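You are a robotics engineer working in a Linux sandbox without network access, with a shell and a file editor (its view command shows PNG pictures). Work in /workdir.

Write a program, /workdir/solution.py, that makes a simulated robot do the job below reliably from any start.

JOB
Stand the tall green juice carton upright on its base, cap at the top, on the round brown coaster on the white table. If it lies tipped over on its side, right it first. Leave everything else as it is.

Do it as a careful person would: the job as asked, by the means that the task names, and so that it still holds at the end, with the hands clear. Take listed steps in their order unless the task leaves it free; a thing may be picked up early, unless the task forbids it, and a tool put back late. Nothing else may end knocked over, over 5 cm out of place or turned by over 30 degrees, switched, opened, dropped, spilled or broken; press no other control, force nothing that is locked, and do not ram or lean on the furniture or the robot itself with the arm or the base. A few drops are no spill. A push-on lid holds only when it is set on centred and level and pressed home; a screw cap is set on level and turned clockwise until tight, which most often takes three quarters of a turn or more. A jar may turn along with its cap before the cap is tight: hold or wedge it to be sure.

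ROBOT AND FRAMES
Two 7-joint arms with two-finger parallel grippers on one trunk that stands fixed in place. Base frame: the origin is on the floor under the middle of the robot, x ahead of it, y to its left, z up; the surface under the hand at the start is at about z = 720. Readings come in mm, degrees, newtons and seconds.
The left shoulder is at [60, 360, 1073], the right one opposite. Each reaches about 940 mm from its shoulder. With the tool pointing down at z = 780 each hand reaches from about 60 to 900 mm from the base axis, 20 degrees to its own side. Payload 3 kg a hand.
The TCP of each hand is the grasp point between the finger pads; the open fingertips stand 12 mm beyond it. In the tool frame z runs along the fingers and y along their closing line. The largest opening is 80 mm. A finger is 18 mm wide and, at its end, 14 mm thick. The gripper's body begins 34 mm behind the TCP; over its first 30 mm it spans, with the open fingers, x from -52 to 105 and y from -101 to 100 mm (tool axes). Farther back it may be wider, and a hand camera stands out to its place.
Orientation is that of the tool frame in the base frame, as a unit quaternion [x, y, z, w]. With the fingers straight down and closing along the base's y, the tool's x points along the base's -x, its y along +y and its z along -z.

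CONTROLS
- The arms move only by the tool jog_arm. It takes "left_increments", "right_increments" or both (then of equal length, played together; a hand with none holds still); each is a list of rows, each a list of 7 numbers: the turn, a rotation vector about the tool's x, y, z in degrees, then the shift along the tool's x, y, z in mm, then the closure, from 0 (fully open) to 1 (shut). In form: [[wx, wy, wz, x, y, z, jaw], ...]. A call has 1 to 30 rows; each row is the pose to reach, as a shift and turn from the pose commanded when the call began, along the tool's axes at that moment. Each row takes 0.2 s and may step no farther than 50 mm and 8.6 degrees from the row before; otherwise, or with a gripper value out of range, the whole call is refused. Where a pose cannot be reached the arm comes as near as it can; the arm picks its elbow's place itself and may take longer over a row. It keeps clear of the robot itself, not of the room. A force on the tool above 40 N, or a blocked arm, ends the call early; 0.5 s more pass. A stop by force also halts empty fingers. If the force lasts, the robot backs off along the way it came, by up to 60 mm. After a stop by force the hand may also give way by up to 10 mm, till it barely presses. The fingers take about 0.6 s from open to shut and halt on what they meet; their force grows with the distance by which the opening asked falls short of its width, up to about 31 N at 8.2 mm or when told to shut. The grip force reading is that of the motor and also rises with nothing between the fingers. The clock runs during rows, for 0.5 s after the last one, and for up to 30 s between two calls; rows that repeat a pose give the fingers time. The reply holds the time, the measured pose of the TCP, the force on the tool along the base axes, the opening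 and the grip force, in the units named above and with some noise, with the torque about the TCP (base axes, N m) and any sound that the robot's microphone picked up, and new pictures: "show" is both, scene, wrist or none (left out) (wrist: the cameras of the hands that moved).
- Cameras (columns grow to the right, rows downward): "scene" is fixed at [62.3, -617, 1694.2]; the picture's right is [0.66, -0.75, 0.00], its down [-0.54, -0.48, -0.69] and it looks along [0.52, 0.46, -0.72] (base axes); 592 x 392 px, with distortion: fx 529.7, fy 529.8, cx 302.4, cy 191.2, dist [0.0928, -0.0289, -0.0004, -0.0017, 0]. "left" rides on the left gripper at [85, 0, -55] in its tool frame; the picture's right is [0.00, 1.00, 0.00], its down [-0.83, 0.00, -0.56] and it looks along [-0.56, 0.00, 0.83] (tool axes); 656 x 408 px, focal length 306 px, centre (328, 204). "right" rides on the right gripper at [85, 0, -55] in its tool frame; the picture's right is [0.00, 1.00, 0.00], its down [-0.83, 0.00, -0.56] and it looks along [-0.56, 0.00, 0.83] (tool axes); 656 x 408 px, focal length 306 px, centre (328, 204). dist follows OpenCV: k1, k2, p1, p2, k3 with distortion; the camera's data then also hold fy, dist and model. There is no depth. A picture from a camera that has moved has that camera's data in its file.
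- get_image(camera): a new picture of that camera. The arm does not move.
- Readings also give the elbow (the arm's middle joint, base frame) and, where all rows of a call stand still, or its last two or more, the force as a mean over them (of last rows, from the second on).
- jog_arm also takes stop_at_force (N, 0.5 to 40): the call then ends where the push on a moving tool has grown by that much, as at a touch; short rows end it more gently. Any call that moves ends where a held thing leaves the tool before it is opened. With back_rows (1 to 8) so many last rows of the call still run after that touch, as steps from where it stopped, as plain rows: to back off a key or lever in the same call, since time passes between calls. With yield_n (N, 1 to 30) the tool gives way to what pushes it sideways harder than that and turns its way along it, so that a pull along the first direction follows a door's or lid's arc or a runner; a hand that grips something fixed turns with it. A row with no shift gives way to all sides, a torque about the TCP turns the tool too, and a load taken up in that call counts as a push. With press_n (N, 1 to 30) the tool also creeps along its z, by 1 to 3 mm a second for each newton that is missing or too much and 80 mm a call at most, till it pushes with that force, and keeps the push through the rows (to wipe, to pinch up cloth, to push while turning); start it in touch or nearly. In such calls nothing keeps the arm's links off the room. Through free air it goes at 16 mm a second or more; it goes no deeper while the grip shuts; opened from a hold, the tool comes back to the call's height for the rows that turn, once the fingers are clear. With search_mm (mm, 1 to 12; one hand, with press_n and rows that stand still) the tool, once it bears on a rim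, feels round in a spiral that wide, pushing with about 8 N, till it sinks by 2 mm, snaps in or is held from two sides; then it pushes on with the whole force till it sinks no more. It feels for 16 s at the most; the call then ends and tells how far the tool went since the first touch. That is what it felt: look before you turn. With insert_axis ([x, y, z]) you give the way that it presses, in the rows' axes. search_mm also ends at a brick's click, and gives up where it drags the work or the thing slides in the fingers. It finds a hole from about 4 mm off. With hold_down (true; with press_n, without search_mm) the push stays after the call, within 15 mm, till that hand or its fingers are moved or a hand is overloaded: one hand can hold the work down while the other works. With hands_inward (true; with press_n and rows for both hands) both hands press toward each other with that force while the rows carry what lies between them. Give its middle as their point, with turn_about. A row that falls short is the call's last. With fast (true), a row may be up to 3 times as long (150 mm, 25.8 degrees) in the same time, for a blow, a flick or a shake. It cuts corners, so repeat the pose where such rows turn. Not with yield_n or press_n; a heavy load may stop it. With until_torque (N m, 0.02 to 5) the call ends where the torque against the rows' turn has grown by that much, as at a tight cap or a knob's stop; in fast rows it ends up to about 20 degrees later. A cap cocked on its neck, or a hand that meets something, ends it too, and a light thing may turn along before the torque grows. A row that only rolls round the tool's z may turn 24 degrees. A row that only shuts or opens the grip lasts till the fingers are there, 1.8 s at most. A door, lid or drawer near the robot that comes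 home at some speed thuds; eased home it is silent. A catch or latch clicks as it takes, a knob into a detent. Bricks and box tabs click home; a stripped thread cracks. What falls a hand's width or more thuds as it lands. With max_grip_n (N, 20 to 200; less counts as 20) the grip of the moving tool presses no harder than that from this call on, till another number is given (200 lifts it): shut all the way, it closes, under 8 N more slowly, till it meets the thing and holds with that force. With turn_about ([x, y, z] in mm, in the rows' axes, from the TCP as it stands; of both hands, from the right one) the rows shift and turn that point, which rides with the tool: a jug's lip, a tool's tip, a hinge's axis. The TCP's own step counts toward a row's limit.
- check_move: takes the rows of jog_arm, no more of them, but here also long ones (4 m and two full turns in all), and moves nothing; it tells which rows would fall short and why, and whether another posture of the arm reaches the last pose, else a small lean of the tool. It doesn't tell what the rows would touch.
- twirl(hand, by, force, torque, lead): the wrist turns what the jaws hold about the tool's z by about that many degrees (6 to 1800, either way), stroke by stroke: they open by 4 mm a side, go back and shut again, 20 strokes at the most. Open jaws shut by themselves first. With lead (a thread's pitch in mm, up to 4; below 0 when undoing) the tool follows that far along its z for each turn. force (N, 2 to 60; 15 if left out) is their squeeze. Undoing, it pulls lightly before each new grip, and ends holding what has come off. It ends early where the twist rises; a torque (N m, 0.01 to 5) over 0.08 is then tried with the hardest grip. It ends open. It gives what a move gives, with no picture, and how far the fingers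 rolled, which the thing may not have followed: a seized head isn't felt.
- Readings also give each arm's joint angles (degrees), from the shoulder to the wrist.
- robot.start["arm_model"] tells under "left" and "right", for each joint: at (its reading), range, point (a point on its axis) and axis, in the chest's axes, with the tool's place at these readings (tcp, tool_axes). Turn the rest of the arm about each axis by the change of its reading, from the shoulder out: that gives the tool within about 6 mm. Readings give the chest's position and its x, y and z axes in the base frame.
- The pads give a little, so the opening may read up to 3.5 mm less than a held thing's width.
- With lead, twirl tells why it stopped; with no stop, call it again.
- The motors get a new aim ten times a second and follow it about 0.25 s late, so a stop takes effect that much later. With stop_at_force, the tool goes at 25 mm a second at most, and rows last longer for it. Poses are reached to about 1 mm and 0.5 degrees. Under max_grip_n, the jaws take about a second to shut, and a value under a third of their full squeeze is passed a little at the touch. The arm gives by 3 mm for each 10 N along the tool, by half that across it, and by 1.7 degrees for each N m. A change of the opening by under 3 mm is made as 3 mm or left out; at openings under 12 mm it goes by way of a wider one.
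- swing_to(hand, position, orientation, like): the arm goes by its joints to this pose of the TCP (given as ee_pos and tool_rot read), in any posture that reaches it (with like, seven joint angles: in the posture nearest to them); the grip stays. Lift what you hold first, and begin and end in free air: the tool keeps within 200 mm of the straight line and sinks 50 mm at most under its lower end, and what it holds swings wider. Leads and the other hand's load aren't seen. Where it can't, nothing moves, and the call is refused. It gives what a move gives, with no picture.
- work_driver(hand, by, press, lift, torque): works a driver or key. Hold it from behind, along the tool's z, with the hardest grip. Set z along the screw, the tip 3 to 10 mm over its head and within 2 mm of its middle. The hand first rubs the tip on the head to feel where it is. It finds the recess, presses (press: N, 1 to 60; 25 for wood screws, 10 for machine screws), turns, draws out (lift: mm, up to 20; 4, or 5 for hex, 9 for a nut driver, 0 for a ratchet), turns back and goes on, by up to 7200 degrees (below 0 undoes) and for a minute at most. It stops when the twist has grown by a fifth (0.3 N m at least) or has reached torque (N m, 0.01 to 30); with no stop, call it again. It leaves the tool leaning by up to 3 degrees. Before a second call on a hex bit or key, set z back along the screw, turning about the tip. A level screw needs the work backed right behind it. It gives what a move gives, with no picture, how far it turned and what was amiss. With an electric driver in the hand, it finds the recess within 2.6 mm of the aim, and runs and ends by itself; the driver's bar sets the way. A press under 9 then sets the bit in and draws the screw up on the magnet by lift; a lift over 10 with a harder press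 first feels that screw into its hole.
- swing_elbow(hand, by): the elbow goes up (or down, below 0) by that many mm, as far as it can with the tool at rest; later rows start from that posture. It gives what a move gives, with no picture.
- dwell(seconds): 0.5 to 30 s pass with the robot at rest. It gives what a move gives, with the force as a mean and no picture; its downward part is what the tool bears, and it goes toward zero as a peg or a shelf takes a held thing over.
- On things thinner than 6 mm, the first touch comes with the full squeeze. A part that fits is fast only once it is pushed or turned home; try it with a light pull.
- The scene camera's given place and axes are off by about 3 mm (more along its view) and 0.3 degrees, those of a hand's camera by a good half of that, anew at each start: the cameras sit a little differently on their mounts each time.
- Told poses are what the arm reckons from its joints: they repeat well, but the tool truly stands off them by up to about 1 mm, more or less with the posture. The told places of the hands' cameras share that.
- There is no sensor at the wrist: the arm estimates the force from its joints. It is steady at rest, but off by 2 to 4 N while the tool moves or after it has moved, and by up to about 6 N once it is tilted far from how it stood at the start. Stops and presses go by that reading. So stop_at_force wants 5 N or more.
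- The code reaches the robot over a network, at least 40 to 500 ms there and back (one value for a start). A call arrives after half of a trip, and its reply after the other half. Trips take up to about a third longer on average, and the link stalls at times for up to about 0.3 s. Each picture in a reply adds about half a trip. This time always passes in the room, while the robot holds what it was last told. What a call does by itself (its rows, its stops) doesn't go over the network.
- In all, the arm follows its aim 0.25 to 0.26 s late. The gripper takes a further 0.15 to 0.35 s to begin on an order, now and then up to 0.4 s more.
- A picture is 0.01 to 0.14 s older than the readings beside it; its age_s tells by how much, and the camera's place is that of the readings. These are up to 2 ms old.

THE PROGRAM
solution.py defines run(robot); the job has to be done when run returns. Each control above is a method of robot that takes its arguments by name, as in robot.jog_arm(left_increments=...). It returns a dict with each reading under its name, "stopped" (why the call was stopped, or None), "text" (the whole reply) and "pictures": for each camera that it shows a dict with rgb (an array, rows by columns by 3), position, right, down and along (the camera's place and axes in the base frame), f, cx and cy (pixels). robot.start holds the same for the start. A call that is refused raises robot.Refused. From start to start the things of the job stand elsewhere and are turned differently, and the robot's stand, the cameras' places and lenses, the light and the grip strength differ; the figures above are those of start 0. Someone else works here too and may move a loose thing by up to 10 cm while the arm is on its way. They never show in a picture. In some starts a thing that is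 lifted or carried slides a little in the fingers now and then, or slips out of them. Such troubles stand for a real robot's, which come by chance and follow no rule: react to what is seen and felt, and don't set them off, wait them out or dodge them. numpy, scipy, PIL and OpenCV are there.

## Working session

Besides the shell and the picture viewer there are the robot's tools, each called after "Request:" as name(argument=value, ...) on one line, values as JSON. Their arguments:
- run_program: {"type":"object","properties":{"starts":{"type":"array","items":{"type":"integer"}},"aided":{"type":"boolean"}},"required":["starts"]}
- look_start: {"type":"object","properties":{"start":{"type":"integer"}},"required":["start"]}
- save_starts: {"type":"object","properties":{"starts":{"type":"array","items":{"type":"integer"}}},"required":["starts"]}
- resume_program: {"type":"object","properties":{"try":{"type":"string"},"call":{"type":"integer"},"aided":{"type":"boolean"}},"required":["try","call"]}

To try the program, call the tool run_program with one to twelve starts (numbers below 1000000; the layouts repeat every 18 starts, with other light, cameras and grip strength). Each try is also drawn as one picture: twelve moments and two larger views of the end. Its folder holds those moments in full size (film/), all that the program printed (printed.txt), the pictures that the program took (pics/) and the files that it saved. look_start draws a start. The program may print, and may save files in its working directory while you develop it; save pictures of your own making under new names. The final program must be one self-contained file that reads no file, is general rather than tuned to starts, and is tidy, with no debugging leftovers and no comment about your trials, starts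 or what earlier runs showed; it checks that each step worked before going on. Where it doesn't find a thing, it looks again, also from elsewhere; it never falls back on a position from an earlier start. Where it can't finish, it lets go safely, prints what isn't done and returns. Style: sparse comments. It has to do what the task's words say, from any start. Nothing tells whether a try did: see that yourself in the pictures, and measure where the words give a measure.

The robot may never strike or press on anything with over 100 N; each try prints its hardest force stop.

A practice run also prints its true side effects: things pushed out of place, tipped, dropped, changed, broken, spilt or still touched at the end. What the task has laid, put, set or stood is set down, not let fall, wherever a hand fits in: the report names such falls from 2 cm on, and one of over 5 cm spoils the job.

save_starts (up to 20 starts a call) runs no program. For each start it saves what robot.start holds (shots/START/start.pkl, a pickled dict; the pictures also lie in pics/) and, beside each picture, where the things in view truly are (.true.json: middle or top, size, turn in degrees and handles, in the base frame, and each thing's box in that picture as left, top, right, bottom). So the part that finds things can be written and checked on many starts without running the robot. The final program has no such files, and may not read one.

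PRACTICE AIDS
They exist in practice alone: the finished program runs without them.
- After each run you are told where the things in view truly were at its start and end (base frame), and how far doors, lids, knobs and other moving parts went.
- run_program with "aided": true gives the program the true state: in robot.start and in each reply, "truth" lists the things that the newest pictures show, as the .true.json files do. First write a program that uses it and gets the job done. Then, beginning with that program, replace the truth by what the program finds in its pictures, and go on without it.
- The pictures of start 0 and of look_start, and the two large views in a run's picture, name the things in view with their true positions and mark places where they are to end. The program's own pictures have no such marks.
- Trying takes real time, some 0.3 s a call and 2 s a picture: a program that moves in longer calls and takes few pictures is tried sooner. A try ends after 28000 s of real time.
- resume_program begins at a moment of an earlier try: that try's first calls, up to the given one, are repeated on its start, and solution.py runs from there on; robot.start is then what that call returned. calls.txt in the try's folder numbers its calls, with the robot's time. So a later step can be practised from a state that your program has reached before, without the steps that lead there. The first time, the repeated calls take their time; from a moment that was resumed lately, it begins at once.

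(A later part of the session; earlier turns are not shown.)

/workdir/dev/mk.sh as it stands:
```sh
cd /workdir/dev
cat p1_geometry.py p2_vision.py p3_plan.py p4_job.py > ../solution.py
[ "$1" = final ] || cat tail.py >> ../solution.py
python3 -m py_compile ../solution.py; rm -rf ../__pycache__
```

```bash
cd /workdir && cat dev/p2_vision.py
```

```text
# ---------------------------------------------------------------- pictures

FAR = 1e4
BALL = unit(np.array([d for d in product((-1.0, 0.0, 1.0), repeat=3) if any(d)]))
CORNERS = np.array(list(product((-1, 1), repeat=3))) * [HALF_WIDTH, HALF_WIDTH, HALF_LENGTH]
SIDES = np.array([[1.0, 0, 0], [0, 1, 0], [-1, 0, 0], [0, -1, 0]])


def white_of(rgb):
    """The colour of the white table, which fills most of a picture."""
    pixels = rgb.reshape(-1, 3)[::7].astype(float) + 1
    level = pixels.mean(1)
    pale = (level >= np.median(level)) & (np.ptp(pixels, axis=1) < 0.35 * level)
    return np.median(pixels[pale] if pale.any() else pixels, axis=0)


class View:
    """A picture as a pinhole camera sees it, with colour maps and the depth of what blocks it."""

    def __init__(self, picture, white, spheres, slack):
        self.origin = np.array(picture["position"], float)
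        self.axes = np.array([picture["right"], picture["down"], picture["along"]], float)
        self.f, self.slack = picture["f"], slack
        self.centre = np.array([picture["cx"], picture["cy"]], float)
        rgb = np.ascontiguousarray(picture["rgb"])
        if picture.get("dist") is not None:
            lens, pinhole = (np.array([[self.f, 0, self.centre[0]], [0, fy, self.centre[1]], [0, 0, 1]])
                             for fy in (picture.get("fy", self.f), self.f))
            rgb = cv2.undistort(rgb, lens, np.array(picture["dist"], float), None, pinhole)
        self.size = np.array(rgb.shape[1::-1])
        self.colour = np.log(cv2.GaussianBlur(rgb / white * white.mean(), (0, 0), 0.8) + 6).astype(np.float32)
        r, g, b = self.colour.transpose(2, 0, 1)
        self.light = np.exp(self.colour.mean(2)) / np.float32(white.mean())
        self.green = ramp(np.minimum(g - r, g - b + 0.02), 0.05, 0.2) * ramp(b - r, -0.22, -0.1)
        self.red = ramp(r - g, 0.3, 0.5) * ramp(g - b, 0.25, 0.12)
        r, g, b = cv2.GaussianBlur(self.colour, (0, 0), 1.2).transpose(2, 0, 1)
        self.brown = ramp(r - g, 0.08, 0.15) * ramp(r - g, 0.55, 0.42) * ramp(g - b, 0.12, 0.22)
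        self.blocked = np.full(rgb.shape[:2], FAR, np.float32)
        for x, y, z, radius in spheres:
            self.block(BALL * radius * 1.05 + [x, y, z])

    def project(self, points):
        local = (points - self.origin) @ self.axes.T
        depth = local[..., 2]
        return self.centre + self.f * local[..., :2] / np.maximum(depth, 1.0)[..., None], depth

    def outline(self, points):
        pixels, depth = self.project(points)
        mask = np.zeros(self.blocked.shape, np.uint8)
        if (depth > 10).sum() > 2:
            cv2.fillConvexPoly(mask, cv2.convexHull(pixels[depth > 10].round().astype(np.int32)), 1)
        return mask > 0

    def block(self, points):
        mask = self.outline(points)
        self.blocked[mask] = np.minimum(self.blocked[mask], self.project(points.mean(0))[1])

    def at(self, image, pixels):
        column, row = np.moveaxis(np.clip(pixels.round(), 0, self.size - 1).astype(int), -1, 0)
        return image[row, column]

    def shows(self, pixels, depth):
        inside = ((pixels >= 2) & (pixels < self.size - 3)).all(-1)
        return inside & (depth > 15) & (self.at(self.blocked, pixels) > depth + 10)

    def sample(self, image, points):
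        pixels, depth = self.project(points)
        return self.at(image, pixels), self.shows(pixels, depth)


MIRROR_SHIFTS = np.arange(-40, 41)


def finger_symmetry(view):
    """How well the open fingers mirror each other, for each shift of the mirrored picture."""
    slope = cv2.Sobel(view.colour.mean(2), cv2.CV_32F, 1, 0) * (view.blocked < FAR)
    rows, columns = np.nonzero(slope[:, :int(view.centre[0])] > 0.3)
    mirrored = np.clip(int(round(2 * view.centre[0])) - columns + MIRROR_SHIFTS[:, None], 0, view.size[0] - 1)
    return (slope[rows, columns] * np.maximum(-slope[rows, mirrored], 0)).sum(1)


def smooth_at(image, pixels):
    return cv2.remap(image, pixels.astype(np.float32), None, cv2.INTER_LINEAR, borderMode=cv2.BORDER_REPLICATE)


# ---------------------------------------------------------------- the carton

def carton_edges():
    """Points along the carton's edges and bulges: place, direction and both faces' normals."""
    rows = []
    for side in SIDES:
        across = np.cross(UP, side)
        lean = (HALF_WIDTH - HALF_EDGE) / HALF_EDGE
        for z in np.linspace(-0.92, 0.92, 17) * HALF_LENGTH:
            rows.append((HALF_EDGE * (side + across) + z * UP, UP, side + lean * across, across + lean * side))
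            if abs(z) < 0.75 * HALF_LENGTH:
                rows.append((HALF_WIDTH * side + z * UP, UP, side + lean * across, side - lean * across))
        for end, t in product((-UP, UP), np.linspace(-0.8, 0.8, 8)):
            rows.append((HALF_EDGE * (side + t * across) + HALF_LENGTH * end, across, side, end))
    return np.array(rows).transpose(1, 0, 2)


def carton_margins():
    """Points on the margins of the four sides, which are green all round, and their normals."""
    rows = []
    for side in SIDES:
        across, face = np.cross(UP, side) * (HALF_EDGE - 2), side * HALF_EDGE
        rows += [(face + t * across + z * UP, side) for t, z in product((-1, 1), np.linspace(-107, 107, 8))]
        rows += [(face + t * across + z * UP, side) for t, z in product((-0.4, 0.4), (-108, 108))]
    return np.array(rows).transpose(1, 0, 2)


EDGES, MARGINS = carton_edges(), carton_margins()
GRAZING = 0.2  # a side seen flatter than this mirrors the room

# How far a guess may be off, along and about the carton's axes.
LYING = (2.5, 30, 30, 20, 1.5, 5)
FLAT = (0.5, 30, 30, 20, 0.3, 0.7)
STANDING = (30, 30, 3.5, 1.5, 1.5, 25)
KNOWN = (0.7, 8, 1.5, 1.5, 0.5, 1)
HELD = (12, 1, 25, 1, 12, 1)


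def is_upright(carton):
    return abs(carton.R[2, 2]) > 0.7


def lowest(carton):
    return carton.place(CORNERS)[:, 2].min()


def match_outline(view, carton, reach):
    """The edge found within reach of each visible point of the outline, and how sure it is.

    Where the green margin is too thin to show its colour, it still shows as a dark line.
    """
    points = carton.place(EDGES[0])
    tangent, first, second = EDGES[1:] @ carton.R.T
    sight = unit(view.origin - points)
    pixels, depth = view.project(points)
    facing = np.sort([(first * sight).sum(1), (second * sight).sum(1)], axis=0)
    keep = (facing[0] < 0) & (facing[1] > GRAZING) & view.shows(pixels, depth)
    if not keep.any():
        return np.zeros((0, 3)), np.zeros((0, 3)), np.zeros(0), np.zeros(0)
    points, pixels, depth = points[keep], pixels[keep], depth[keep]
    outward = unit(np.cross(tangent[keep], sight[keep]))
    outward *= np.sign((outward * (first + second)[keep]).sum(1))[:, None]
    across = unit((outward @ view.axes.T)[:, :2])
    per_mm = ((view.project(points + 0.1 * outward)[0] - pixels) * across).sum(1) / 0.1
    offsets = np.linspace(-reach, reach, 61)
    line = pixels[:, None] + (per_mm[:, None] * offsets)[..., None] * across[:, None]
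    span = (np.maximum(1.5, 0.5 * per_mm)[:, None] * across)[:, None]
    fading = smooth_at(view.green, line - span) - smooth_at(view.green, line + span)
    rise = smooth_at(view.light, line + span / 2) - smooth_at(view.light, line - span / 2)
    fall = smooth_at(view.light, line - 2.5 * span) - smooth_at(view.light, line - span / 2)
    green_edge, dark_line = fading > 0.2, (rise > 0.025) & (fall > 0.02)
    score = np.where(green_edge, fading * (0.1 + np.abs(rise)), 0) + np.where(dark_line, 0.15 * rise, 0)
    score *= (1 - 0.4 * (offsets / reach) ** 2) * view.shows(line + span, depth[:, None])
    best, rows = score.argmax(1), np.arange(len(points))
    found = (score[rows, best] > 0) & (best > 0) & (best < len(offsets) - 1)
    return points, outward, offsets[best], found * np.where(green_edge[rows, best], 1.0, 0.5)


Fit = namedtuple("Fit", "pose hits misses")


def fit_carton(views, guess, spread):
    """Fits the outline in all views, each of which may be shifted a little."""
    sigma = np.r_[spread, np.repeat([view.slack for view in views], 3)]
    state = np.zeros(len(sigma))

    def posed(view=None):
        shift = 0 if view is None else state[6 + 3 * view:9 + 3 * view]
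        return (guess @ Pose(state[:3], rotation(state[3:6]))).shifted(shift)

    for reach in (18, 14, 10, 7, 5, 4, 4):
        matches = []
        for i, view in enumerate(views):
            points, outward, offset, sure = match_outline(view, posed(i), reach)
            J = np.zeros((len(points), len(state)))
            J[:, :3] = outward @ guess.R
            J[:, 3:6] = np.radians(np.cross(points - posed(i).p, outward) @ guess.R)
            J[:, 6 + 3 * i:9 + 3 * i] = outward
            matches.append((J, offset, sure, 0.5 + np.linalg.norm(points - view.origin, axis=1) / view.f))
        J, offset, sure, noise = map(np.concatenate, zip(*matches))
        step = np.zeros(len(state))
        for tolerance in (reach / 2, reach / 3, reach / 5, reach / 5):
            weighted = J.T * (sure / noise / (1 + ((offset - J @ step) / tolerance) ** 2)) ** 2
            step = np.linalg.solve(weighted @ J + np.diag(sigma ** -2.0), weighted @ offset - state / sigma ** 2)
        state += step
    sure = sure * (np.abs(offset - J @ step) < 1.0 + noise)
    return Fit(posed(), int((sure == 1).sum()), int((sure == 0).sum()))


def best_fit(views, guesses, spread=None, least=12):
    """The best supported fit, with a slight preference for the earlier guesses."""
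    fits = [fit_carton(views, guess, spread or (STANDING if is_upright(guess) else LYING)) for guess in guesses]
    fits = [fit for fit in fits if fit.hits >= max(least, 1.5 * fit.misses)]
    return fits[np.argmax([fit.hits - fit.misses - 2 * i for i, fit in enumerate(fits)])].pose if fits else None


def resting_fit(views, guess):
    """Fits a carton at rest. One that lies is taken as flat on the table unless it is seen to be propped up."""
    carton = best_fit(views, [guess])
    if carton is None or is_upright(carton):
        return carton
    flat = Pose(np.r_[carton.p[:2], TABLE + HALF_WIDTH], frame(UP, carton.R[:, 2] * [1, 1, 0]))
    level, propped = fit_carton(views, flat, FLAT), fit_carton(views, carton, KNOWN)
    return level.pose if (carton.gap(flat) < (5, 4)).all() and level.hits > 0.85 * propped.hits else carton


def cap_evidence(views, carton):
    """Positive if the cap is at +z: the apple is printed near the base, cap and folded ears lie opposite."""
    def contrast(view, image, patch):
        (one, seen), (other, seen_too) = (view.sample(image, carton.place(patch * [1, 1, end])) for end in (1, -1))
        return ((one - other) * (seen & seen_too)).mean()

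    total = 0.0
    cap = np.array(list(product((-9, 0, 9), (-9, 0, 9), (HALF_LENGTH + 7, HALF_LENGTH + 10))))
    for view in views:
        for side in SIDES:
            if unit(view.origin - carton.p - carton.R @ side * HALF_WIDTH) @ carton.R @ side > 0.15:
                face, across = side * HALF_WIDTH, np.cross(UP, side)
                apple = np.array([face + t * across + z * UP for t, z in product((-12, 0, 12), (-70, -55, -40))])
                ear = np.array([face + t * across + z * UP for t, z in product((-5, 0, 5), (92, 97))])
                total += 2 * contrast(view, view.red, apple) + 0.7 * contrast(view, view.green, ear)
        if abs(unit(view.origin - carton.p) @ carton.R[:, 2]) < 0.45:
            total += 0.7 * contrast(view, view.green, cap)
    return total


def likely_poses(views, count=8):
    """Lying and standing poses whose margins fall on green."""
    grid = np.array(list(product(*(np.arange(low, high, 12.0) for low, high in WORK_AREA.T))))
    distances = [cv2.distanceTransform((view.green < 0.5).astype(np.uint8), cv2.DIST_L2, 3) for view in views]

    def nearness(points, normals, scale):
        total = 0.0
        for view, distance in zip(views, distances):
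            pixels, depth = view.project(points)
            seen = view.shows(pixels, depth) & (((view.origin - points) * normals).sum(-1) >= 0)
            total = total + seen * (2 * np.exp(-(view.at(distance, pixels) * depth / view.f / scale) ** 2) - 1)
        return total

    lying = [frame(UP, bearing(yaw)) for yaw in range(0, 180, 9)]
    standing = [frame(bearing(yaw), UP) for yaw in range(0, 90, 18)]
    scored = []
    for turns, height in ((lying, HALF_WIDTH), (standing, HALF_LENGTH + 3)):
        centres = np.c_[grid, np.full(len(grid), TABLE + height)]
        centres = centres[nearness(centres, 0, 45) > 0]
        for R in turns if len(centres) else ():
            points, normals = MARGINS @ R.T
            score = nearness(centres[:, None] + points, normals, 8).sum(1)
            scored += [(score[i], Pose(centres[i], R)) for i in np.argsort(-score)[:12]]
    chosen = []
    for _, pose in sorted(scored, key=lambda entry: -entry[0]):
        if len(chosen) < count and all((pose.gap(other) > (20, 12)).any() for other in chosen):
            chosen.append(pose)
    return chosen


def find_carton(views, last_seen=None):
    guesses = [last_seen] if last_seen and abs(lowest(last_seen) - TABLE) < 12 else []
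    carton = best_fit(views, guesses + likely_poses(views), least=30)
    evidence = cap_evidence(views, carton) if carton else 0.0
    if abs(evidence) < 0.4:
        return None
    return carton if evidence > 0 else Pose(carton.p, carton.R * [1, -1, -1])


# ---------------------------------------------------------------- the coaster and the rest of the table

def table_grid(step, height):
    x, y = np.meshgrid(*(np.arange(low, high, step) for low, high in WORK_AREA.T), indexing="ij")
    return np.stack([x, y, np.full(x.shape, TABLE + height)], axis=-1)


def find_coaster(views, carton):
    """The middle of a brown disc of the coaster's size, which may be partly hidden."""
    grid = table_grid(2.0, COASTER_HEIGHT / 2)
    radius = np.hypot(*np.mgrid[-33:34, -33:34]) * 2.0 - COASTER_RADIUS
    inside, around = (ring / ring.sum() for ring in ((radius < -1) & (radius > -14), (radius > 1) & (radius < 14)))
    total = np.zeros(grid.shape[:2])
    for view in views:
        brown, seen = view.sample(view.brown, grid)
        if carton is not None:
            seen &= ~view.sample(view.outline(carton.place(CORNERS)), grid)[0]
        score = cv2.filter2D((2.0 * brown - 1) * seen, -1, inside) - 2 * cv2.filter2D(1.0 * brown * seen, -1, around)
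        total += np.maximum(score, -0.1) / max(view.slack, 2.0) * 2.0
    peak = np.unravel_index(total.argmax(), total.shape)
    return grid[peak] * [1, 1, 0] + UP * (TABLE + COASTER_HEIGHT) if total[peak] > 0.2 else None


class Clutter:
    """Distances to the other things on the table, which fill what every picture shows as busy."""

    STEP, LAYERS = 10.0, 26

    def __init__(self, views, carton, coaster):
        grid = np.stack([table_grid(self.STEP, layer * self.STEP) for layer in range(self.LAYERS)], axis=2)
        votes, free = np.zeros(grid.shape[:3], int), np.zeros(grid.shape[:3], bool)
        for view in views:
            hidden = ndimage.binary_dilation(view.outline(carton.place(CORNERS * 1.12)) | (view.blocked < FAR), iterations=6)
            rim = coaster + bearing(np.arange(0, 360, 20)) * (COASTER_RADIUS + 8)
            known = hidden | ndimage.binary_dilation(view.outline(rim), iterations=6)
            detail = cv2.GaussianBlur(view.colour, (0, 0), 1.0) - cv2.GaussianBlur(view.colour, (0, 0), 2.5)
            edges = (np.abs(detail.mean(2)) > 0.018) & ~known
            size = int(80 * view.f / np.linalg.norm(view.origin - carton.p)) | 1
            disc = cv2.getStructuringElement(cv2.MORPH_ELLIPSE, (size, size))
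            busy, seen = view.sample(cv2.morphologyEx(edges.astype(np.uint8), cv2.MORPH_CLOSE, disc) > 0, grid)
            seen &= ~view.sample(hidden, grid)[0]
            votes += seen & busy
            free |= seen & ~busy
        needed = np.where(grid[..., 2] < TABLE + 100, 1, 2)
        self.taken = np.logical_and.accumulate((votes >= needed) & ~free, axis=2)
        self.distance = ndimage.distance_transform_edt(~self.taken) * self.STEP

    def room(self, points):
        cells = np.round((points - [*WORK_AREA[0], TABLE]) / self.STEP).astype(int)
        inside = np.clip(cells, 0, np.array(self.distance.shape) - 1)
        return self.distance[tuple(np.moveaxis(inside, -1, 0))] + np.linalg.norm(cells - inside, axis=-1) * self.STEP
```

```bash
cd /workdir && cat dev/p3_plan.py
```

```text
# ---------------------------------------------------------------- planning

CARRY_HEIGHT, SAFE_HEIGHT, TOPPLING_PITCH = 30.0, TABLE + 370, 75.0
LOOK_GAP, NEAR_GAP, RETREAT, WRIST_LENGTH = 140.0, 55.0, 95.0, 210.0
CAMERA_MOUNT = Pose(np.array([85.0, 0.0, -55.0]), rotation([0, -34, 0]))
HULL = np.array(list(product((-1, 1), (-1, 1), np.linspace(-1, 1.05, 7)))) * [HALF_EDGE, HALF_EDGE, HALF_LENGTH]

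TURNS = range(-270, 271, 15)
SCHEDULES = [(1, 1), (0.6, 1), (0, 1), (0.3, 0.6)]  # the shares of the turn done before and after standing up

Plan = namedtuple("Plan", "cost arm kind hold approach route path postures")


def hold_at(lean, depth, camera_end):
    """The tool in the carton's frame: over the +x side, at the balance point."""
    return Pose(np.array([depth, 0.0, 11.0]), frame(camera_end * UP, -rotation([0, -lean, 0])[:, 0]))


HOLDS = [(0.0, hold_at(10, 4, -1)), (0.5, hold_at(0, 3, -1)), (0.7, hold_at(0, 3, 1)), (1.0, hold_at(20, 9, -1))]


def carried(states):
    """The carton's poses for states of x, y, the cap's heading, the pitch and the room beneath it."""
    x, y, heading, pitch, room = np.moveaxis(states, -1, 0)
    sin, cos = np.sin(np.radians(pitch)), np.cos(np.radians(pitch))
    axis = bearing(heading) * cos[..., None] + UP * sin[..., None]
    face = UP * cos[..., None] - bearing(heading) * sin[..., None]
    return Pose(np.stack([x, y, TABLE + room + HALF_LENGTH * sin + HALF_WIDTH * cos], axis=-1), frame(face, axis))


def fallen(states):
    """Where the carton would land if it slipped: unless nearly upright, it topples capward."""
    x, y, heading, pitch, room = np.moveaxis(states, -1, 0)
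    topples = pitch < TOPPLING_PITCH
    ahead = topples * (HALF_LENGTH * (1 - np.cos(np.radians(pitch))) + HALF_WIDTH * np.sin(np.radians(pitch)))
    landed = carried(np.stack([x, y, heading, 90.0 * ~topples, 0 * room], axis=-1))
    return landed.shifted(ahead[..., None] * bearing(heading))


def lifted_state(carton):
    return np.array([*carton.p[:2], heading_of(carton), 90.0 * is_upright(carton), CARRY_HEIGHT])


def free_sides(carton):
    """The carton's frame, turned so that +x is a side over which the hand can come."""
    turned = [Pose(carton.p, carton.R @ rotation(angle * UP)) for angle in (0, 90, 180, 270)]
    return turned if is_upright(carton) else [max(turned, key=lambda pose: pose.R[2, 0])]


def raised(pose):
    return pose.shifted(UP * max(0.0, SAFE_HEIGHT - pose.p[2]))


def crowding(room):
    """A cost for paths (first axis) whose steps (second axis) bring any part near an obstacle."""
    worst = ramp(room.min(-1), 45, -5) ** 2
    return 2 * worst.max(-1) + 0.3 * worst.sum(-1)


def rehearse(arm, joints, paths, clutter=None):
    """The arm's postures along each path, and a cost for short reach, strain and tight places."""
    joints = np.tile(joints, (len(paths.p), 1))
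    postures, misses = [], []
    for step in zip(paths.p.swapaxes(0, 1), paths.R.swapaxes(0, 1)):
        joints, miss = arm.kinematics.inverse(joints, Pose(*step), 5)
        postures.append(joints)
        misses.append(miss)
    postures, strain = np.stack(postures, 1), arm.kinematics.strain(np.stack(postures, 1))
    cost = np.maximum(np.max(misses, 0) - 2, 0) + strain.max(1) + strain.mean(1)
    if clutter:
        spheres = arm.kinematics.spheres(postures)[..., FINGER_SPHERES:, :]
        cost += crowding(np.minimum(clutter.room(spheres[..., :3]), spheres[..., 2] - TABLE + 25) - spheres[..., 3])
    return postures, cost


def stations(routes):
    counts = (4, 9, 9, 4)
    legs = [np.linspace(routes[:, i], routes[:, i + 1], count + 1, axis=1)[:, 1:] for i, count in enumerate(counts)]
    return np.concatenate([routes[:, :1], *legs], axis=1)


def route_costs(routes, coaster, clutter):
    """Counts the time, tight places, and above all the time in which a slip would drop the carton on something."""
    states = stations(routes)
    seconds = (np.abs(np.diff(states, axis=1)) / [60, 60, 25, 25, 60]).max(-1)
    states = (states[:, 1:] + states[:, :-1]) / 2
    landed, pitch = fallen(states).place(HULL[HULL[:, 0] < 0]), states[..., 3]
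    beside = np.linalg.norm(landed[..., :2] - coaster[:2], axis=-1).min(-1) - COASTER_RADIUS
    room = np.minimum(clutter.room(landed).min(-1), np.where(pitch < TOPPLING_PITCH, beside, FAR))
    harm = ramp(room, 35, 0) * np.where(pitch < TOPPLING_PITCH, 0.4 + pitch / 60, 0.2)
    return (seconds * (0.06 + harm)).sum(1) + crowding(clutter.room(carried(states).place(HULL)))


def possible_routes(state, coaster, clutter):
    """For each turn, routes that shift the carton to a spot, stand it up there and bring it over the coaster."""
    def ring(middle, distances):
        return [middle[:2] + far * bearing(angle)[:2] for far, angle in product(distances, range(0, 360, 30))]

    def route(turn, spot, flat, rising):
        corners = (spot, 0, state[3]), (spot, flat, state[3]), (spot, rising, 90), (coaster[:2], 1, 90)
        return [state] + [(*place, state[2] + share * turn, pitch, CARRY_HEIGHT) for place, share, pitch in corners]

    spots = [state[:2]] + ring(state, (50, 100)) + ring(coaster, (110, 160, 210))
    schedules = SCHEDULES if state[3] < 90 else [(0.5, 1)]
    routes = np.array([[route(turn, spot, *shares) for spot, shares in product(spots, schedules)] for turn in TURNS])
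    return routes, np.array([route_costs(row, coaster, clutter) for row in routes])


def plan_carry(arm, joints, hold, routes, costs, clutter):
    tools = carried(routes) @ hold
    reach = np.linalg.norm(tools.p - WRIST_LENGTH * tools.R[..., 2] - arm.kinematics.points[1], axis=-1).max(-1)
    rows, columns = np.arange(len(TURNS))[:, None], np.argsort(costs + 3 * ramp(reach, 760, 840) ** 2)[:, :8]
    routes, costs = np.concatenate(routes[rows, columns]), np.concatenate(costs[rows, columns])
    states = stations(routes)
    tools = carried(np.concatenate([states, states[:, -1:] * [1, 1, 1, 1, 0]], axis=1)) @ hold
    clear = Pose(tools.p[:, -1:], tools.R[:, -1:]) @ Pose(-RETREAT * UP, np.eye(3))
    paths = Pose(*(np.concatenate(parts, axis=1) for parts in zip(tools, clear)))
    postures, effort = rehearse(arm, joints, paths, clutter)
    costs += effort
    return [Plan(costs[i], arm, None, hold, [], routes[i], listed((paths.p[i], paths.R[i])), postures[i])
            for i in np.argsort(costs)[:20:4]]


def plan_transfer(arms, carton, coaster, clutter, failures):
    """Plans for the whole job. Kinds of grasp that have failed cost more."""
    sides, grasps = free_sides(carton), []
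    for kind in product(range(len(arms)), range(len(sides)), range(len(HOLDS))):
        arm, side, (cost, hold) = arms[kind[0]], sides[kind[1]], HOLDS[kind[2]]
        descent = [(side @ hold).shifted(gap * side.R[:, 0]) for gap in (LOOK_GAP, NEAR_GAP, 0.0)]
        start, end = (raised(pose) if is_upright(carton) else pose for pose in (arm.pose, descent[0]))
        ways = [[start] + way + descent for way in ways_round(start, end, 9)]
        postures, efforts = rehearse(arm, arm.joints, stacked(map(stacked, ways)), clutter)
        grasps += [Plan(cost + effort + 2 * failures[kind], arm, kind, hold, way, None, None, joints)
                   for way, joints, effort in zip(ways, postures, efforts)]
    routes, plans = [possible_routes(lifted_state(side), coaster, clutter) for side in sides], []
    for grasp in sorted(grasps, key=lambda grasp: grasp.cost)[:8]:
        for plan in plan_carry(grasp.arm, grasp.postures[-1], grasp.hold, *routes[grasp.kind[1]], clutter):
            plans.append(grasp._replace(cost=grasp.cost + plan.cost, route=plan.route, path=plan.path,
                                        postures=np.vstack([grasp.postures, plan.postures])))
    return plans


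def gap_between(spheres, others):
    apart = np.linalg.norm(spheres[..., None, :3] - others[:, :3], axis=-1)
    return (apart - spheres[..., None, 3] - others[:, 3]).min((-1, -2))


class Lookouts:
    """Paths that bring an arm's camera to places round a target."""

    def __init__(self, arm, target, other):
        paths, sights, costs = [], [], []
        start = raised(arm.pose)
        for angle, distance in product(range(0, 360, 20), (240, 300, 360, 420)):
            place = target + distance * bearing(angle) + 430 * UP
            camera = Pose(place, frame(bearing(angle), target + 80 * UP - place))
            rim = target + COASTER_RADIUS * bearing(angle + np.arange(-60, 61, 30))
            for way in ways_round(start, camera @ CAMERA_MOUNT.inverse(), 8):
                paths.append([start] + way)
                sights.append(np.dstack([np.linspace(place, rim, 20, axis=1), np.zeros((len(rim), 20))]))
                costs.append(abs(distance - 300) / 150 + np.linalg.norm(way[-1].p - start.p) / 800)
        postures, effort = rehearse(arm, arm.joints, stacked(map(stacked, paths)))
        spheres = arm.kinematics.spheres(postures)
        costs += effort + np.maximum(40 - gap_between(spheres, other.spheres()).min(1), 0) / 10
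        easy = np.argsort(costs)[:40]
        self.other, self.paths = other, [paths[i] for i in easy]
        self.costs, self.sights, self.spheres = costs[easy], np.array(sights)[easy], spheres[easy, -1]

    def best(self, postures):
        """Cost and path of the lookout that is clear of the other arm's postures and not hidden by the last two."""
        bodies = self.other.kinematics.spheres(postures)
        clear = np.min([gap_between(self.spheres, body) for body in bodies], axis=0)
        hidden = np.mean([ramp(gap_between(self.sights, body), 20, -10).mean(1) for body in bodies[-2:]], axis=0)
        costs = self.costs + np.maximum(70 - clear, 0) / 10 + 6 * hidden
        return costs.min(), self.paths[costs.argmin()]
```

```bash
cd /workdir && cat dev/p4_job.py; cat dev/tail.py
```

```text
# ---------------------------------------------------------------- motion

FREE, LOADED, CAREFUL, FEELING = (35.0, 7.5), (12.0, 5.0), (6.0, 2.0), (1.0, 1.0)
GRIP_FORCE = 22


class Setback(Exception):
    """A step did not work."""


class Arm:
    def __init__(self, robot, side):
        self.robot, self.side = robot, side
        self.kinematics = Kinematics(robot.start, side)
        self.jaw, self.symmetry, self.camera_offset = 0.0, 0.0, np.zeros(3)
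        self.read(robot.start)
        self.home, self.home_joints = raised(self.pose), self.joints

    def read(self, reply):
        def reading(name):
            return np.array(reply[f"{self.side}_{name}"], float)

        self.pose = Pose(reading("ee_pos"), Rotation.from_quat(reading("tool_rot")).as_matrix())
        self.joints, self.width, self.force = reading("joint angles"), reading("gripper_width"), reading("wrist_force")

    def spheres(self):
        return self.kinematics.spheres(self.joints, self.width)

    def correct(self, view):
        """Moves the view to where the hand's camera truly sits: across the fingers, their symmetry tells."""
        if self.width > 78:
            self.symmetry = self.symmetry + finger_symmetry(view)
            shift = MIRROR_SHIFTS[self.symmetry.argmax()] if self.symmetry.any() else 0
            self.camera_offset[1] = -shift / 2 * view.project(self.pose.p)[1] / view.f
        view.origin += self.pose.R @ self.camera_offset

    def rows(self, poses):
        steps = self.pose.inverse() @ stacked(poses)
        rows = np.c_[rotation_vector(steps.R), steps.p, np.full(len(poses), self.jaw)]
        return {f"{self.side}_increments": rows.tolist()}

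    def jog(self, poses, **options):
        reply = self.robot.jog_arm(**self.rows(poses), **options)
        self.read(reply)
        return reply["stopped"]

    def can_reach(self, poses):
        return "fall short" not in self.robot.check_move(**self.rows(poses))["text"]

    def attempt(self, waypoints, pace, **options):
        """Moves through the waypoints and tells what kept the hand from the last one, if anything."""
        while waypoints:
            poses = [self.pose]
            for waypoint in waypoints:
                steps = int((poses[-1].gap(waypoint) / pace).max() + 0.9)
                poses += between(poses[-1], waypoint, steps) if steps else []
            now, waypoints = poses[1:31], poses[31:]
            stopped = now and self.jog(now, **options)
            if stopped or (now and (self.pose.gap(now[-1]) > (10, 5)).any()):
                return stopped or f"the {self.side} hand fell short"
        return None

    def follow(self, waypoints, pace, **options):
        trouble = self.attempt(waypoints, pace, **options)
        if trouble:
            raise Setback(trouble)

    def set_jaw(self, jaw):
        self.jaw = jaw
        self.jog([self.pose] * 4, max_grip_n=GRIP_FORCE)

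    def grips_carton(self):
        return self.jaw > 0 and abs(self.width - 2 * HALF_EDGE - 1) < 7

    def back_off(self):
        clear = self.pose.shifted(-RETREAT * self.pose.R[:, 2])
        self.attempt([clear], LOADED)
        self.attempt([clear.shifted(60 * UP - 40 * clear.R[:, 2])], FREE)

    def go_home(self):
        start = raised(self.pose)
        ways = [[start] + way for way in ways_round(start, self.home, 10)]
        postures, costs = rehearse(self, self.joints, stacked(map(stacked, ways)))
        self.attempt(ways[np.argmin(costs + np.abs(postures[:, -1] - self.home_joints).max(1) / 30)], FREE)
        if np.abs(self.joints - self.home_joints).max() > 35 and self.pose.p[2] > SAFE_HEIGHT - 30:
            orientation = Rotation.from_matrix(self.home.R).as_quat()
            with suppress(self.robot.Refused):
                self.read(self.robot.swing_to(hand=self.side, position=self.home.p.tolist(),
                                              orientation=orientation.tolist(), like=self.home_joints.tolist()))


# ---------------------------------------------------------------- the job

ATTEMPTS, TOLERANCE, HOVER_HEIGHT = 14, 16.0, COASTER_HEIGHT + 14


class Job:
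    def __init__(self, robot):
        self.robot = robot
        self.arms = [Arm(robot, "left"), Arm(robot, "right")]
        self.white = {name: white_of(picture["rgb"]) for name, picture in robot.start["pictures"].items()}
        self.views, self.carton, self.coaster = {}, None, None
        self.arm, self.hold, self.state = None, None, None
        self.regrips, self.failures = 0, Counter()

    def other(self, arm):
        return self.arms[arm is self.arms[0]]

    def look(self, show="wrist"):
        left, right = (arm.rows([arm.pose]) for arm in self.arms)
        reply = self.robot.jog_arm(**left, **right, show=show)
        for arm in self.arms:
            arm.read(reply)
        self.views = {}
        for name, picture in reply["pictures"].items():
            spheres = [arm.spheres()[:FINGER_SPHERES if arm.side == name else None] for arm in self.arms]
            self.views[name] = View(picture, self.white[name], np.vstack(spheres), 7.0 if name == "scene" else 1.5)
        for arm in self.arms:
            arm.correct(self.views[arm.side])
        return list(self.views.values())

    def survey(self):
        """Finds carton and coaster, from further viewpoints if need be."""
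        middle = np.r_[WORK_AREA.mean(0), TABLE]
        viewpoints = [(arm, middle + [ahead, side * aside, 0])
                      for ahead, aside in ((0, 50), (170, 130), (-170, 130), (50, 380))
                      for arm, side in zip(self.arms, (1, -1))]
        carton = coaster = None
        for arm, target in [(None, None)] + viewpoints:
            if arm:
                other = self.other(arm)
                arm.attempt(Lookouts(arm, target, other).best(other.joints[None])[1], FREE)
            views = self.look("both")
            carton = find_carton(views, self.carton) or carton
            found = find_coaster(views, carton)
            coaster = coaster if found is None else found
            if carton and coaster is None and self.covers_coaster(carton):
                coaster = self.coaster
            if carton and coaster is not None:
                self.carton, self.coaster = carton, coaster
                return
        raise Setback("the carton is not found" if carton is None else "the coaster is not found")

    def covers_coaster(self, carton):
        if self.coaster is None or is_upright(carton):
            return False
        return (np.abs(carton.inverse().place(self.coaster[None])) < [60, 60, HALF_LENGTH]).all()

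    def is_done(self):
        base = self.carton.p - HALF_LENGTH * self.carton.R[:, 2]
        return self.carton.R[2, 2] > np.cos(np.radians(5)) and np.linalg.norm(base[:2] - self.coaster[:2]) < TOLERANCE

    def clutter(self):
        return Clutter(list(self.views.values()), self.carton, self.coaster)

    def choose(self, plans):
        """The easiest plan that the arm confirms, with the other hand placed to watch it."""
        lookouts = {arm: Lookouts(self.other(arm), self.coaster, arm) for arm in {plan.arm for plan in plans}}
        options = [(plan, *lookouts[plan.arm].best(plan.postures)) for plan in plans]
        for plan, _, lookout in sorted(options, key=lambda option: option[0].cost + option[1])[:15]:
            self.other(plan.arm).attempt(lookout, FREE)
            if plan.arm.can_reach(plan.approach + plan.path[:-3:2] + plan.path[-3:]):
                return plan
        raise Setback("the carton or the coaster is out of reach")

    def confirm(self, carton):
        if carton is None or (carton.gap(self.carton) > (25, 12)).any():
            raise Setback("the carton is not where it was")
        self.carton = carton

    def reach_round(self, plan):
        """Brings the open fingers round the carton, with two looks on the way."""
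        arm = self.arm = plan.arm
        self.carton = plan.approach[-1] @ plan.hold.inverse()
        arm.follow(plan.approach[:-2], FREE)
        self.confirm(resting_fit(self.look(), self.carton))
        arm.follow([(self.carton @ plan.hold).shifted(NEAR_GAP * self.carton.R[:, 0])], LOADED, stop_at_force=12)
        self.look()
        self.confirm(best_fit([self.views[arm.side]], [self.carton], KNOWN, least=8))
        grasp = self.carton @ plan.hold
        arm.attempt([grasp.shifted(NEAR_GAP * self.carton.R[:, 0]), grasp], CAREFUL, stop_at_force=10)
        if arm.pose.gap(grasp)[0] > 7:
            raise Setback("the fingers do not get round the carton")

    def pick_up(self, plan):
        """Grips and lifts, and gives the hold as it was at first. The carton at rest shows the camera's depth error."""
        arm, resting = self.arm, self.carton
        self.hold, self.state = plan.hold, np.r_[resting.p[:2], plan.route[0, 2:]]
        arm.set_jaw(1.0)
        self.check_hold()
        error = np.clip((resting.p - self.carton.p) @ arm.pose.R[:, 2], -6, 6)
        arm.camera_offset[2] += error
        self.hold = self.carton.shifted(error * arm.pose.R[:, 2]).inverse() @ arm.pose
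        arm.follow([arm.pose.shifted(CARRY_HEIGHT * UP)], CAREFUL)
        return self.hold

    def check_hold(self):
        """Sees where the coaster is and how the carton now sits in the fingers; tells whether the latter showed."""
        views, tool = self.look(), self.arm.pose
        if not self.arm.grips_carton():
            raise Setback("the carton is not in the fingers")
        guesses = [(tool @ self.hold.inverse()).shifted(-slide * UP) for slide in (0, 14, 28)]
        guesses += [tool @ Pose(np.zeros(3), rotation([0, pivot, 0])) @ self.hold.inverse() for pivot in (-12, 12)]
        carton = best_fit(views, guesses, HELD)
        if carton:
            seen, midplane = carton.inverse() @ tool, np.array([1, 0, 1])
            self.hold = Pose(seen.p * midplane, frame(seen.R[:, 0] * midplane, seen.R[:, 2] * midplane))
        self.carton = tool @ self.hold.inverse()
        coaster = find_coaster(views, self.carton)
        self.coaster = self.coaster if coaster is None else coaster
        return carton is not None

    def path_to(self, state):
        return listed(carried(np.linspace(self.state, state, 5)) @ self.hold)

    def carry(self, plan, first_hold):
        """Takes the carton to just over the coaster in short legs, with a look after each."""
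        corners, corrections = list(plan.route[1:]), 0
        for _ in range(80):
            seen = self.check_hold()
            slide, pivot = self.hold.p[0] - first_hold.p[0], self.hold.gap(first_hold)[1]
            allowed = 8 + 2 * self.regrips
            if (self.state[3] < 45 and slide > allowed) or (self.state[3] == 0 and pivot > allowed):
                self.regrips += 1
                raise Setback("the carton has shifted in the fingers")
            if np.linalg.norm(self.coaster[:2] - plan.route[-1, :2]) > 15:
                self.look("both")
                clutter = self.clutter()
                routes = possible_routes(self.state, self.coaster, clutter)
                plan = self.choose(plan_carry(self.arm, self.arm.joints, self.hold, *routes, clutter))
                corners, corrections = list(plan.route[1:]), 0
                continue
            while corners and np.abs(corners[0] - self.state).max() < 1:
                corners.pop(0)
            if corners:
                shift = 50 if self.state[3] > 0 else 80
                legs = np.ceil(np.abs((corners[0] - self.state) / [shift, shift, 70, 31, 50]).max())
                state, pace = self.state + (corners[0] - self.state) / legs, LOADED
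            else:
                state, pace = np.r_[self.coaster[:2], self.state[2], 90, HOVER_HEIGHT], CAREFUL
                corrections += 1
                if corrections > 4 or (seen and (self.carton.gap(carried(state)) < (4, 1.5)).all()):
                    return
            self.arm.follow(self.path_to(state), pace)
            self.state = state
        raise Setback("the carton does not get to the coaster")

    def lower(self):
        """Lowers the carton until something takes its weight."""
        arm = self.arm
        load, room = arm.force[2], lowest(arm.pose @ self.hold.inverse()) - TABLE
        arm.attempt([arm.pose.shifted(-(room + 10) * UP)], FEELING, stop_at_force=8)
        for _ in range(6):
            if arm.force[2] > min(load + 6, -2) or not arm.grips_carton():
                break
            arm.jog([arm.pose.shifted(-0.8 * UP)])

    def set_down(self):
        self.lower()
        self.check_hold()
        if lowest(self.carton) > self.coaster[2] + 8:
            raise Setback("the carton does not come to rest on the coaster")
        self.arm.set_jaw(0.0)
        self.arm.back_off()
        self.arm = None

    def let_go(self):
        """Puts down what is held, lying or standing, and takes the hand away."""
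        arm = self.arm
        if arm is None:
            return
        arm.set_jaw(arm.jaw)
        if arm.grips_carton() and 0 < self.state[3] < 90:
            arm.attempt(self.path_to(np.r_[self.state[:3], 90.0 * (self.state[3] > 45), CARRY_HEIGHT]), LOADED)
        if arm.grips_carton():
            self.lower()
        if arm.width > 50:
            arm.set_jaw(0.0)
        arm.back_off()
        arm.set_jaw(0.0)
        arm.go_home()
        self.arm = None

    def transfer(self):
        plan = self.choose(plan_transfer(self.arms, self.carton, self.coaster, self.clutter(), self.failures))
        self.failures[plan.kind] += 1
        self.reach_round(plan)
        self.failures.clear()
        self.carry(plan, self.pick_up(plan))
        self.set_down()


def run(robot):
    job = Job(robot)
    for attempts_left in range(ATTEMPTS, -1, -1):
        try:
            job.survey()
            if job.is_done():
                print("The carton stands on the coaster.")
                return
            if attempts_left:
                job.transfer()
        except (Setback, robot.Refused) as trouble:
            print(f"Setback: {trouble}")
            job.let_go()
    print("Not done: the carton does not stand on the coaster.")


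# ---- development recorder
import pickle, time, traceback
_run, _LOG, _TH = run, [], {}
_TXT = open('txt.txt', 'w')
np.set_printoptions(suppress=True, precision=1, linewidth=250)
def out(*a): print(*a, file=_TXT, flush=True)
def _truth():
    if 'juice carton' not in _TH or 'lid' not in _TH: return None
    c = np.array(_TH['juice carton']['centre']); a = unit(np.array(_TH['lid']['centre']) - c)
    return c - 5.5 * a, a
def _err(pose):
    t = _truth()
    if t is None or pose is None: return ''
    return f'ERR {pose.p - t[0]} {np.degrees(np.arccos(np.clip(pose.R[:, 2] @ t[1], -1, 1))):.1f} true {t[0]} {(100*t[1]).round()}'
class _Robot:
    def __init__(s, r): s.r, s.start, s.Refused, s.n = r, r.start, r.Refused, 0; s.note(r.start)
    def note(s, r):
        for t in r.get('truth', []):
            if 'centre' in t:
                if t['name'] in _TH and t['name'] == 'coaster' and np.linalg.norm(np.subtract(t['centre'], _TH[t['name']]['centre'])) > 4: out('  !! MOVED', t['name'], _TH[t['name']]['centre'], t['centre'])
                _TH[t['name']] = t
    def __getattr__(s, name):
        def call(**kw):
            r = getattr(s.r, name)(**kw); s.n += 1; s.note(r)
            if name == 'check_move': out(f'  #{s.n} check:', r['text'][:200].replace('\n', ' ')); return r
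            if 'show' not in kw:
                side = kw.get('hand') or ('left' if 'left_increments' in kw else 'right')
                out(f"  #{s.n} t{r['time_s']:.0f} {side[0]} {name[:5]}{len(kw.get(side + '_increments', []))}", np.round(r[side + '_ee_pos']), 'q', np.round(r[side + '_joint angles']).astype(int), 'w', r[side + '_gripper_width'], 'F', r[side + '_wrist_force'], (r['stopped'] or '')[:90], *[l for l in r['text'].split('\n') if 'sound' in l or 'hear' in l])
            else: s.last = r
            return r
        return call
def _wrap(name, after):
    f = getattr(Job, name)
    def g(self, *a, **k):
        res = f(self, *a, **k); after(self, res); return res
    setattr(Job, name, g)
def _keep(j, tag, pose): _LOG.append((tag, j.robot.last, pose and tuple(pose), dict(_TH), [a.camera_offset.copy() for a in j.arms]))
_fc, _fits, _last = fit_carton, [], None
def fit_carton(*a):
    f = _fc(*a); _fits.append(f); return f
_bf = best_fit
def best_fit(*a, **k):
    global _last
    _fits.clear(); p = _bf(*a, **k)
    _last = next((f for f in _fits if f.pose is p), None) or (None, 'NONE', [f[1:] for f in _fits])
    return p
def _hold(h): return f'd{h.p[0]:.1f} s{h.p[2]:.1f} lean{np.degrees(np.arctan2(-h.R[2, 2], -h.R[0, 2])):.1f}'
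_wrap('look', lambda j, r: _keep(j, j.robot.n, None))
_wrap('survey', lambda j, r: out('SURVEY', j.carton.p, (100 * j.carton.R[:, 2]).round(), _last and _last[1:], _err(j.carton), 'coaster', j.coaster[:2], _TH.get('coaster', {}).get('centre')))
_wrap('choose', lambda j, p: out('PLAN', p.arm.side, _hold(p.hold), 'cam', p.hold.R[2, 0].round(), 'cost %.1f' % p.cost, p.route[1, :2], 'head', p.route[:, 2].round()))
_wrap('confirm', lambda j, r: out('TRACK', j.carton.p, 'roll', j.carton.R[:2, 0] * 57.3, _last[1:], 'off', j.arm.camera_offset, _err(j.carton)))
_wrap('check_hold', lambda j, r: out('HOLD', j.state.round(), _hold(j.hold), _last and _last[1:], r, j.coaster[:2], _err(j.carton)))
def run(robot):
    r = _Robot(robot)
    try:
        _run(r)
    except Exception:
        traceback.print_exc(); out(traceback.format_exc())
    finally:
        pickle.dump((robot.start, _LOG), open('log.pkl', 'wb'))
```

```bash
cd /workdir && sh dev/mk.sh && wc -l solution.py
```

```text
1033 solution.py
```

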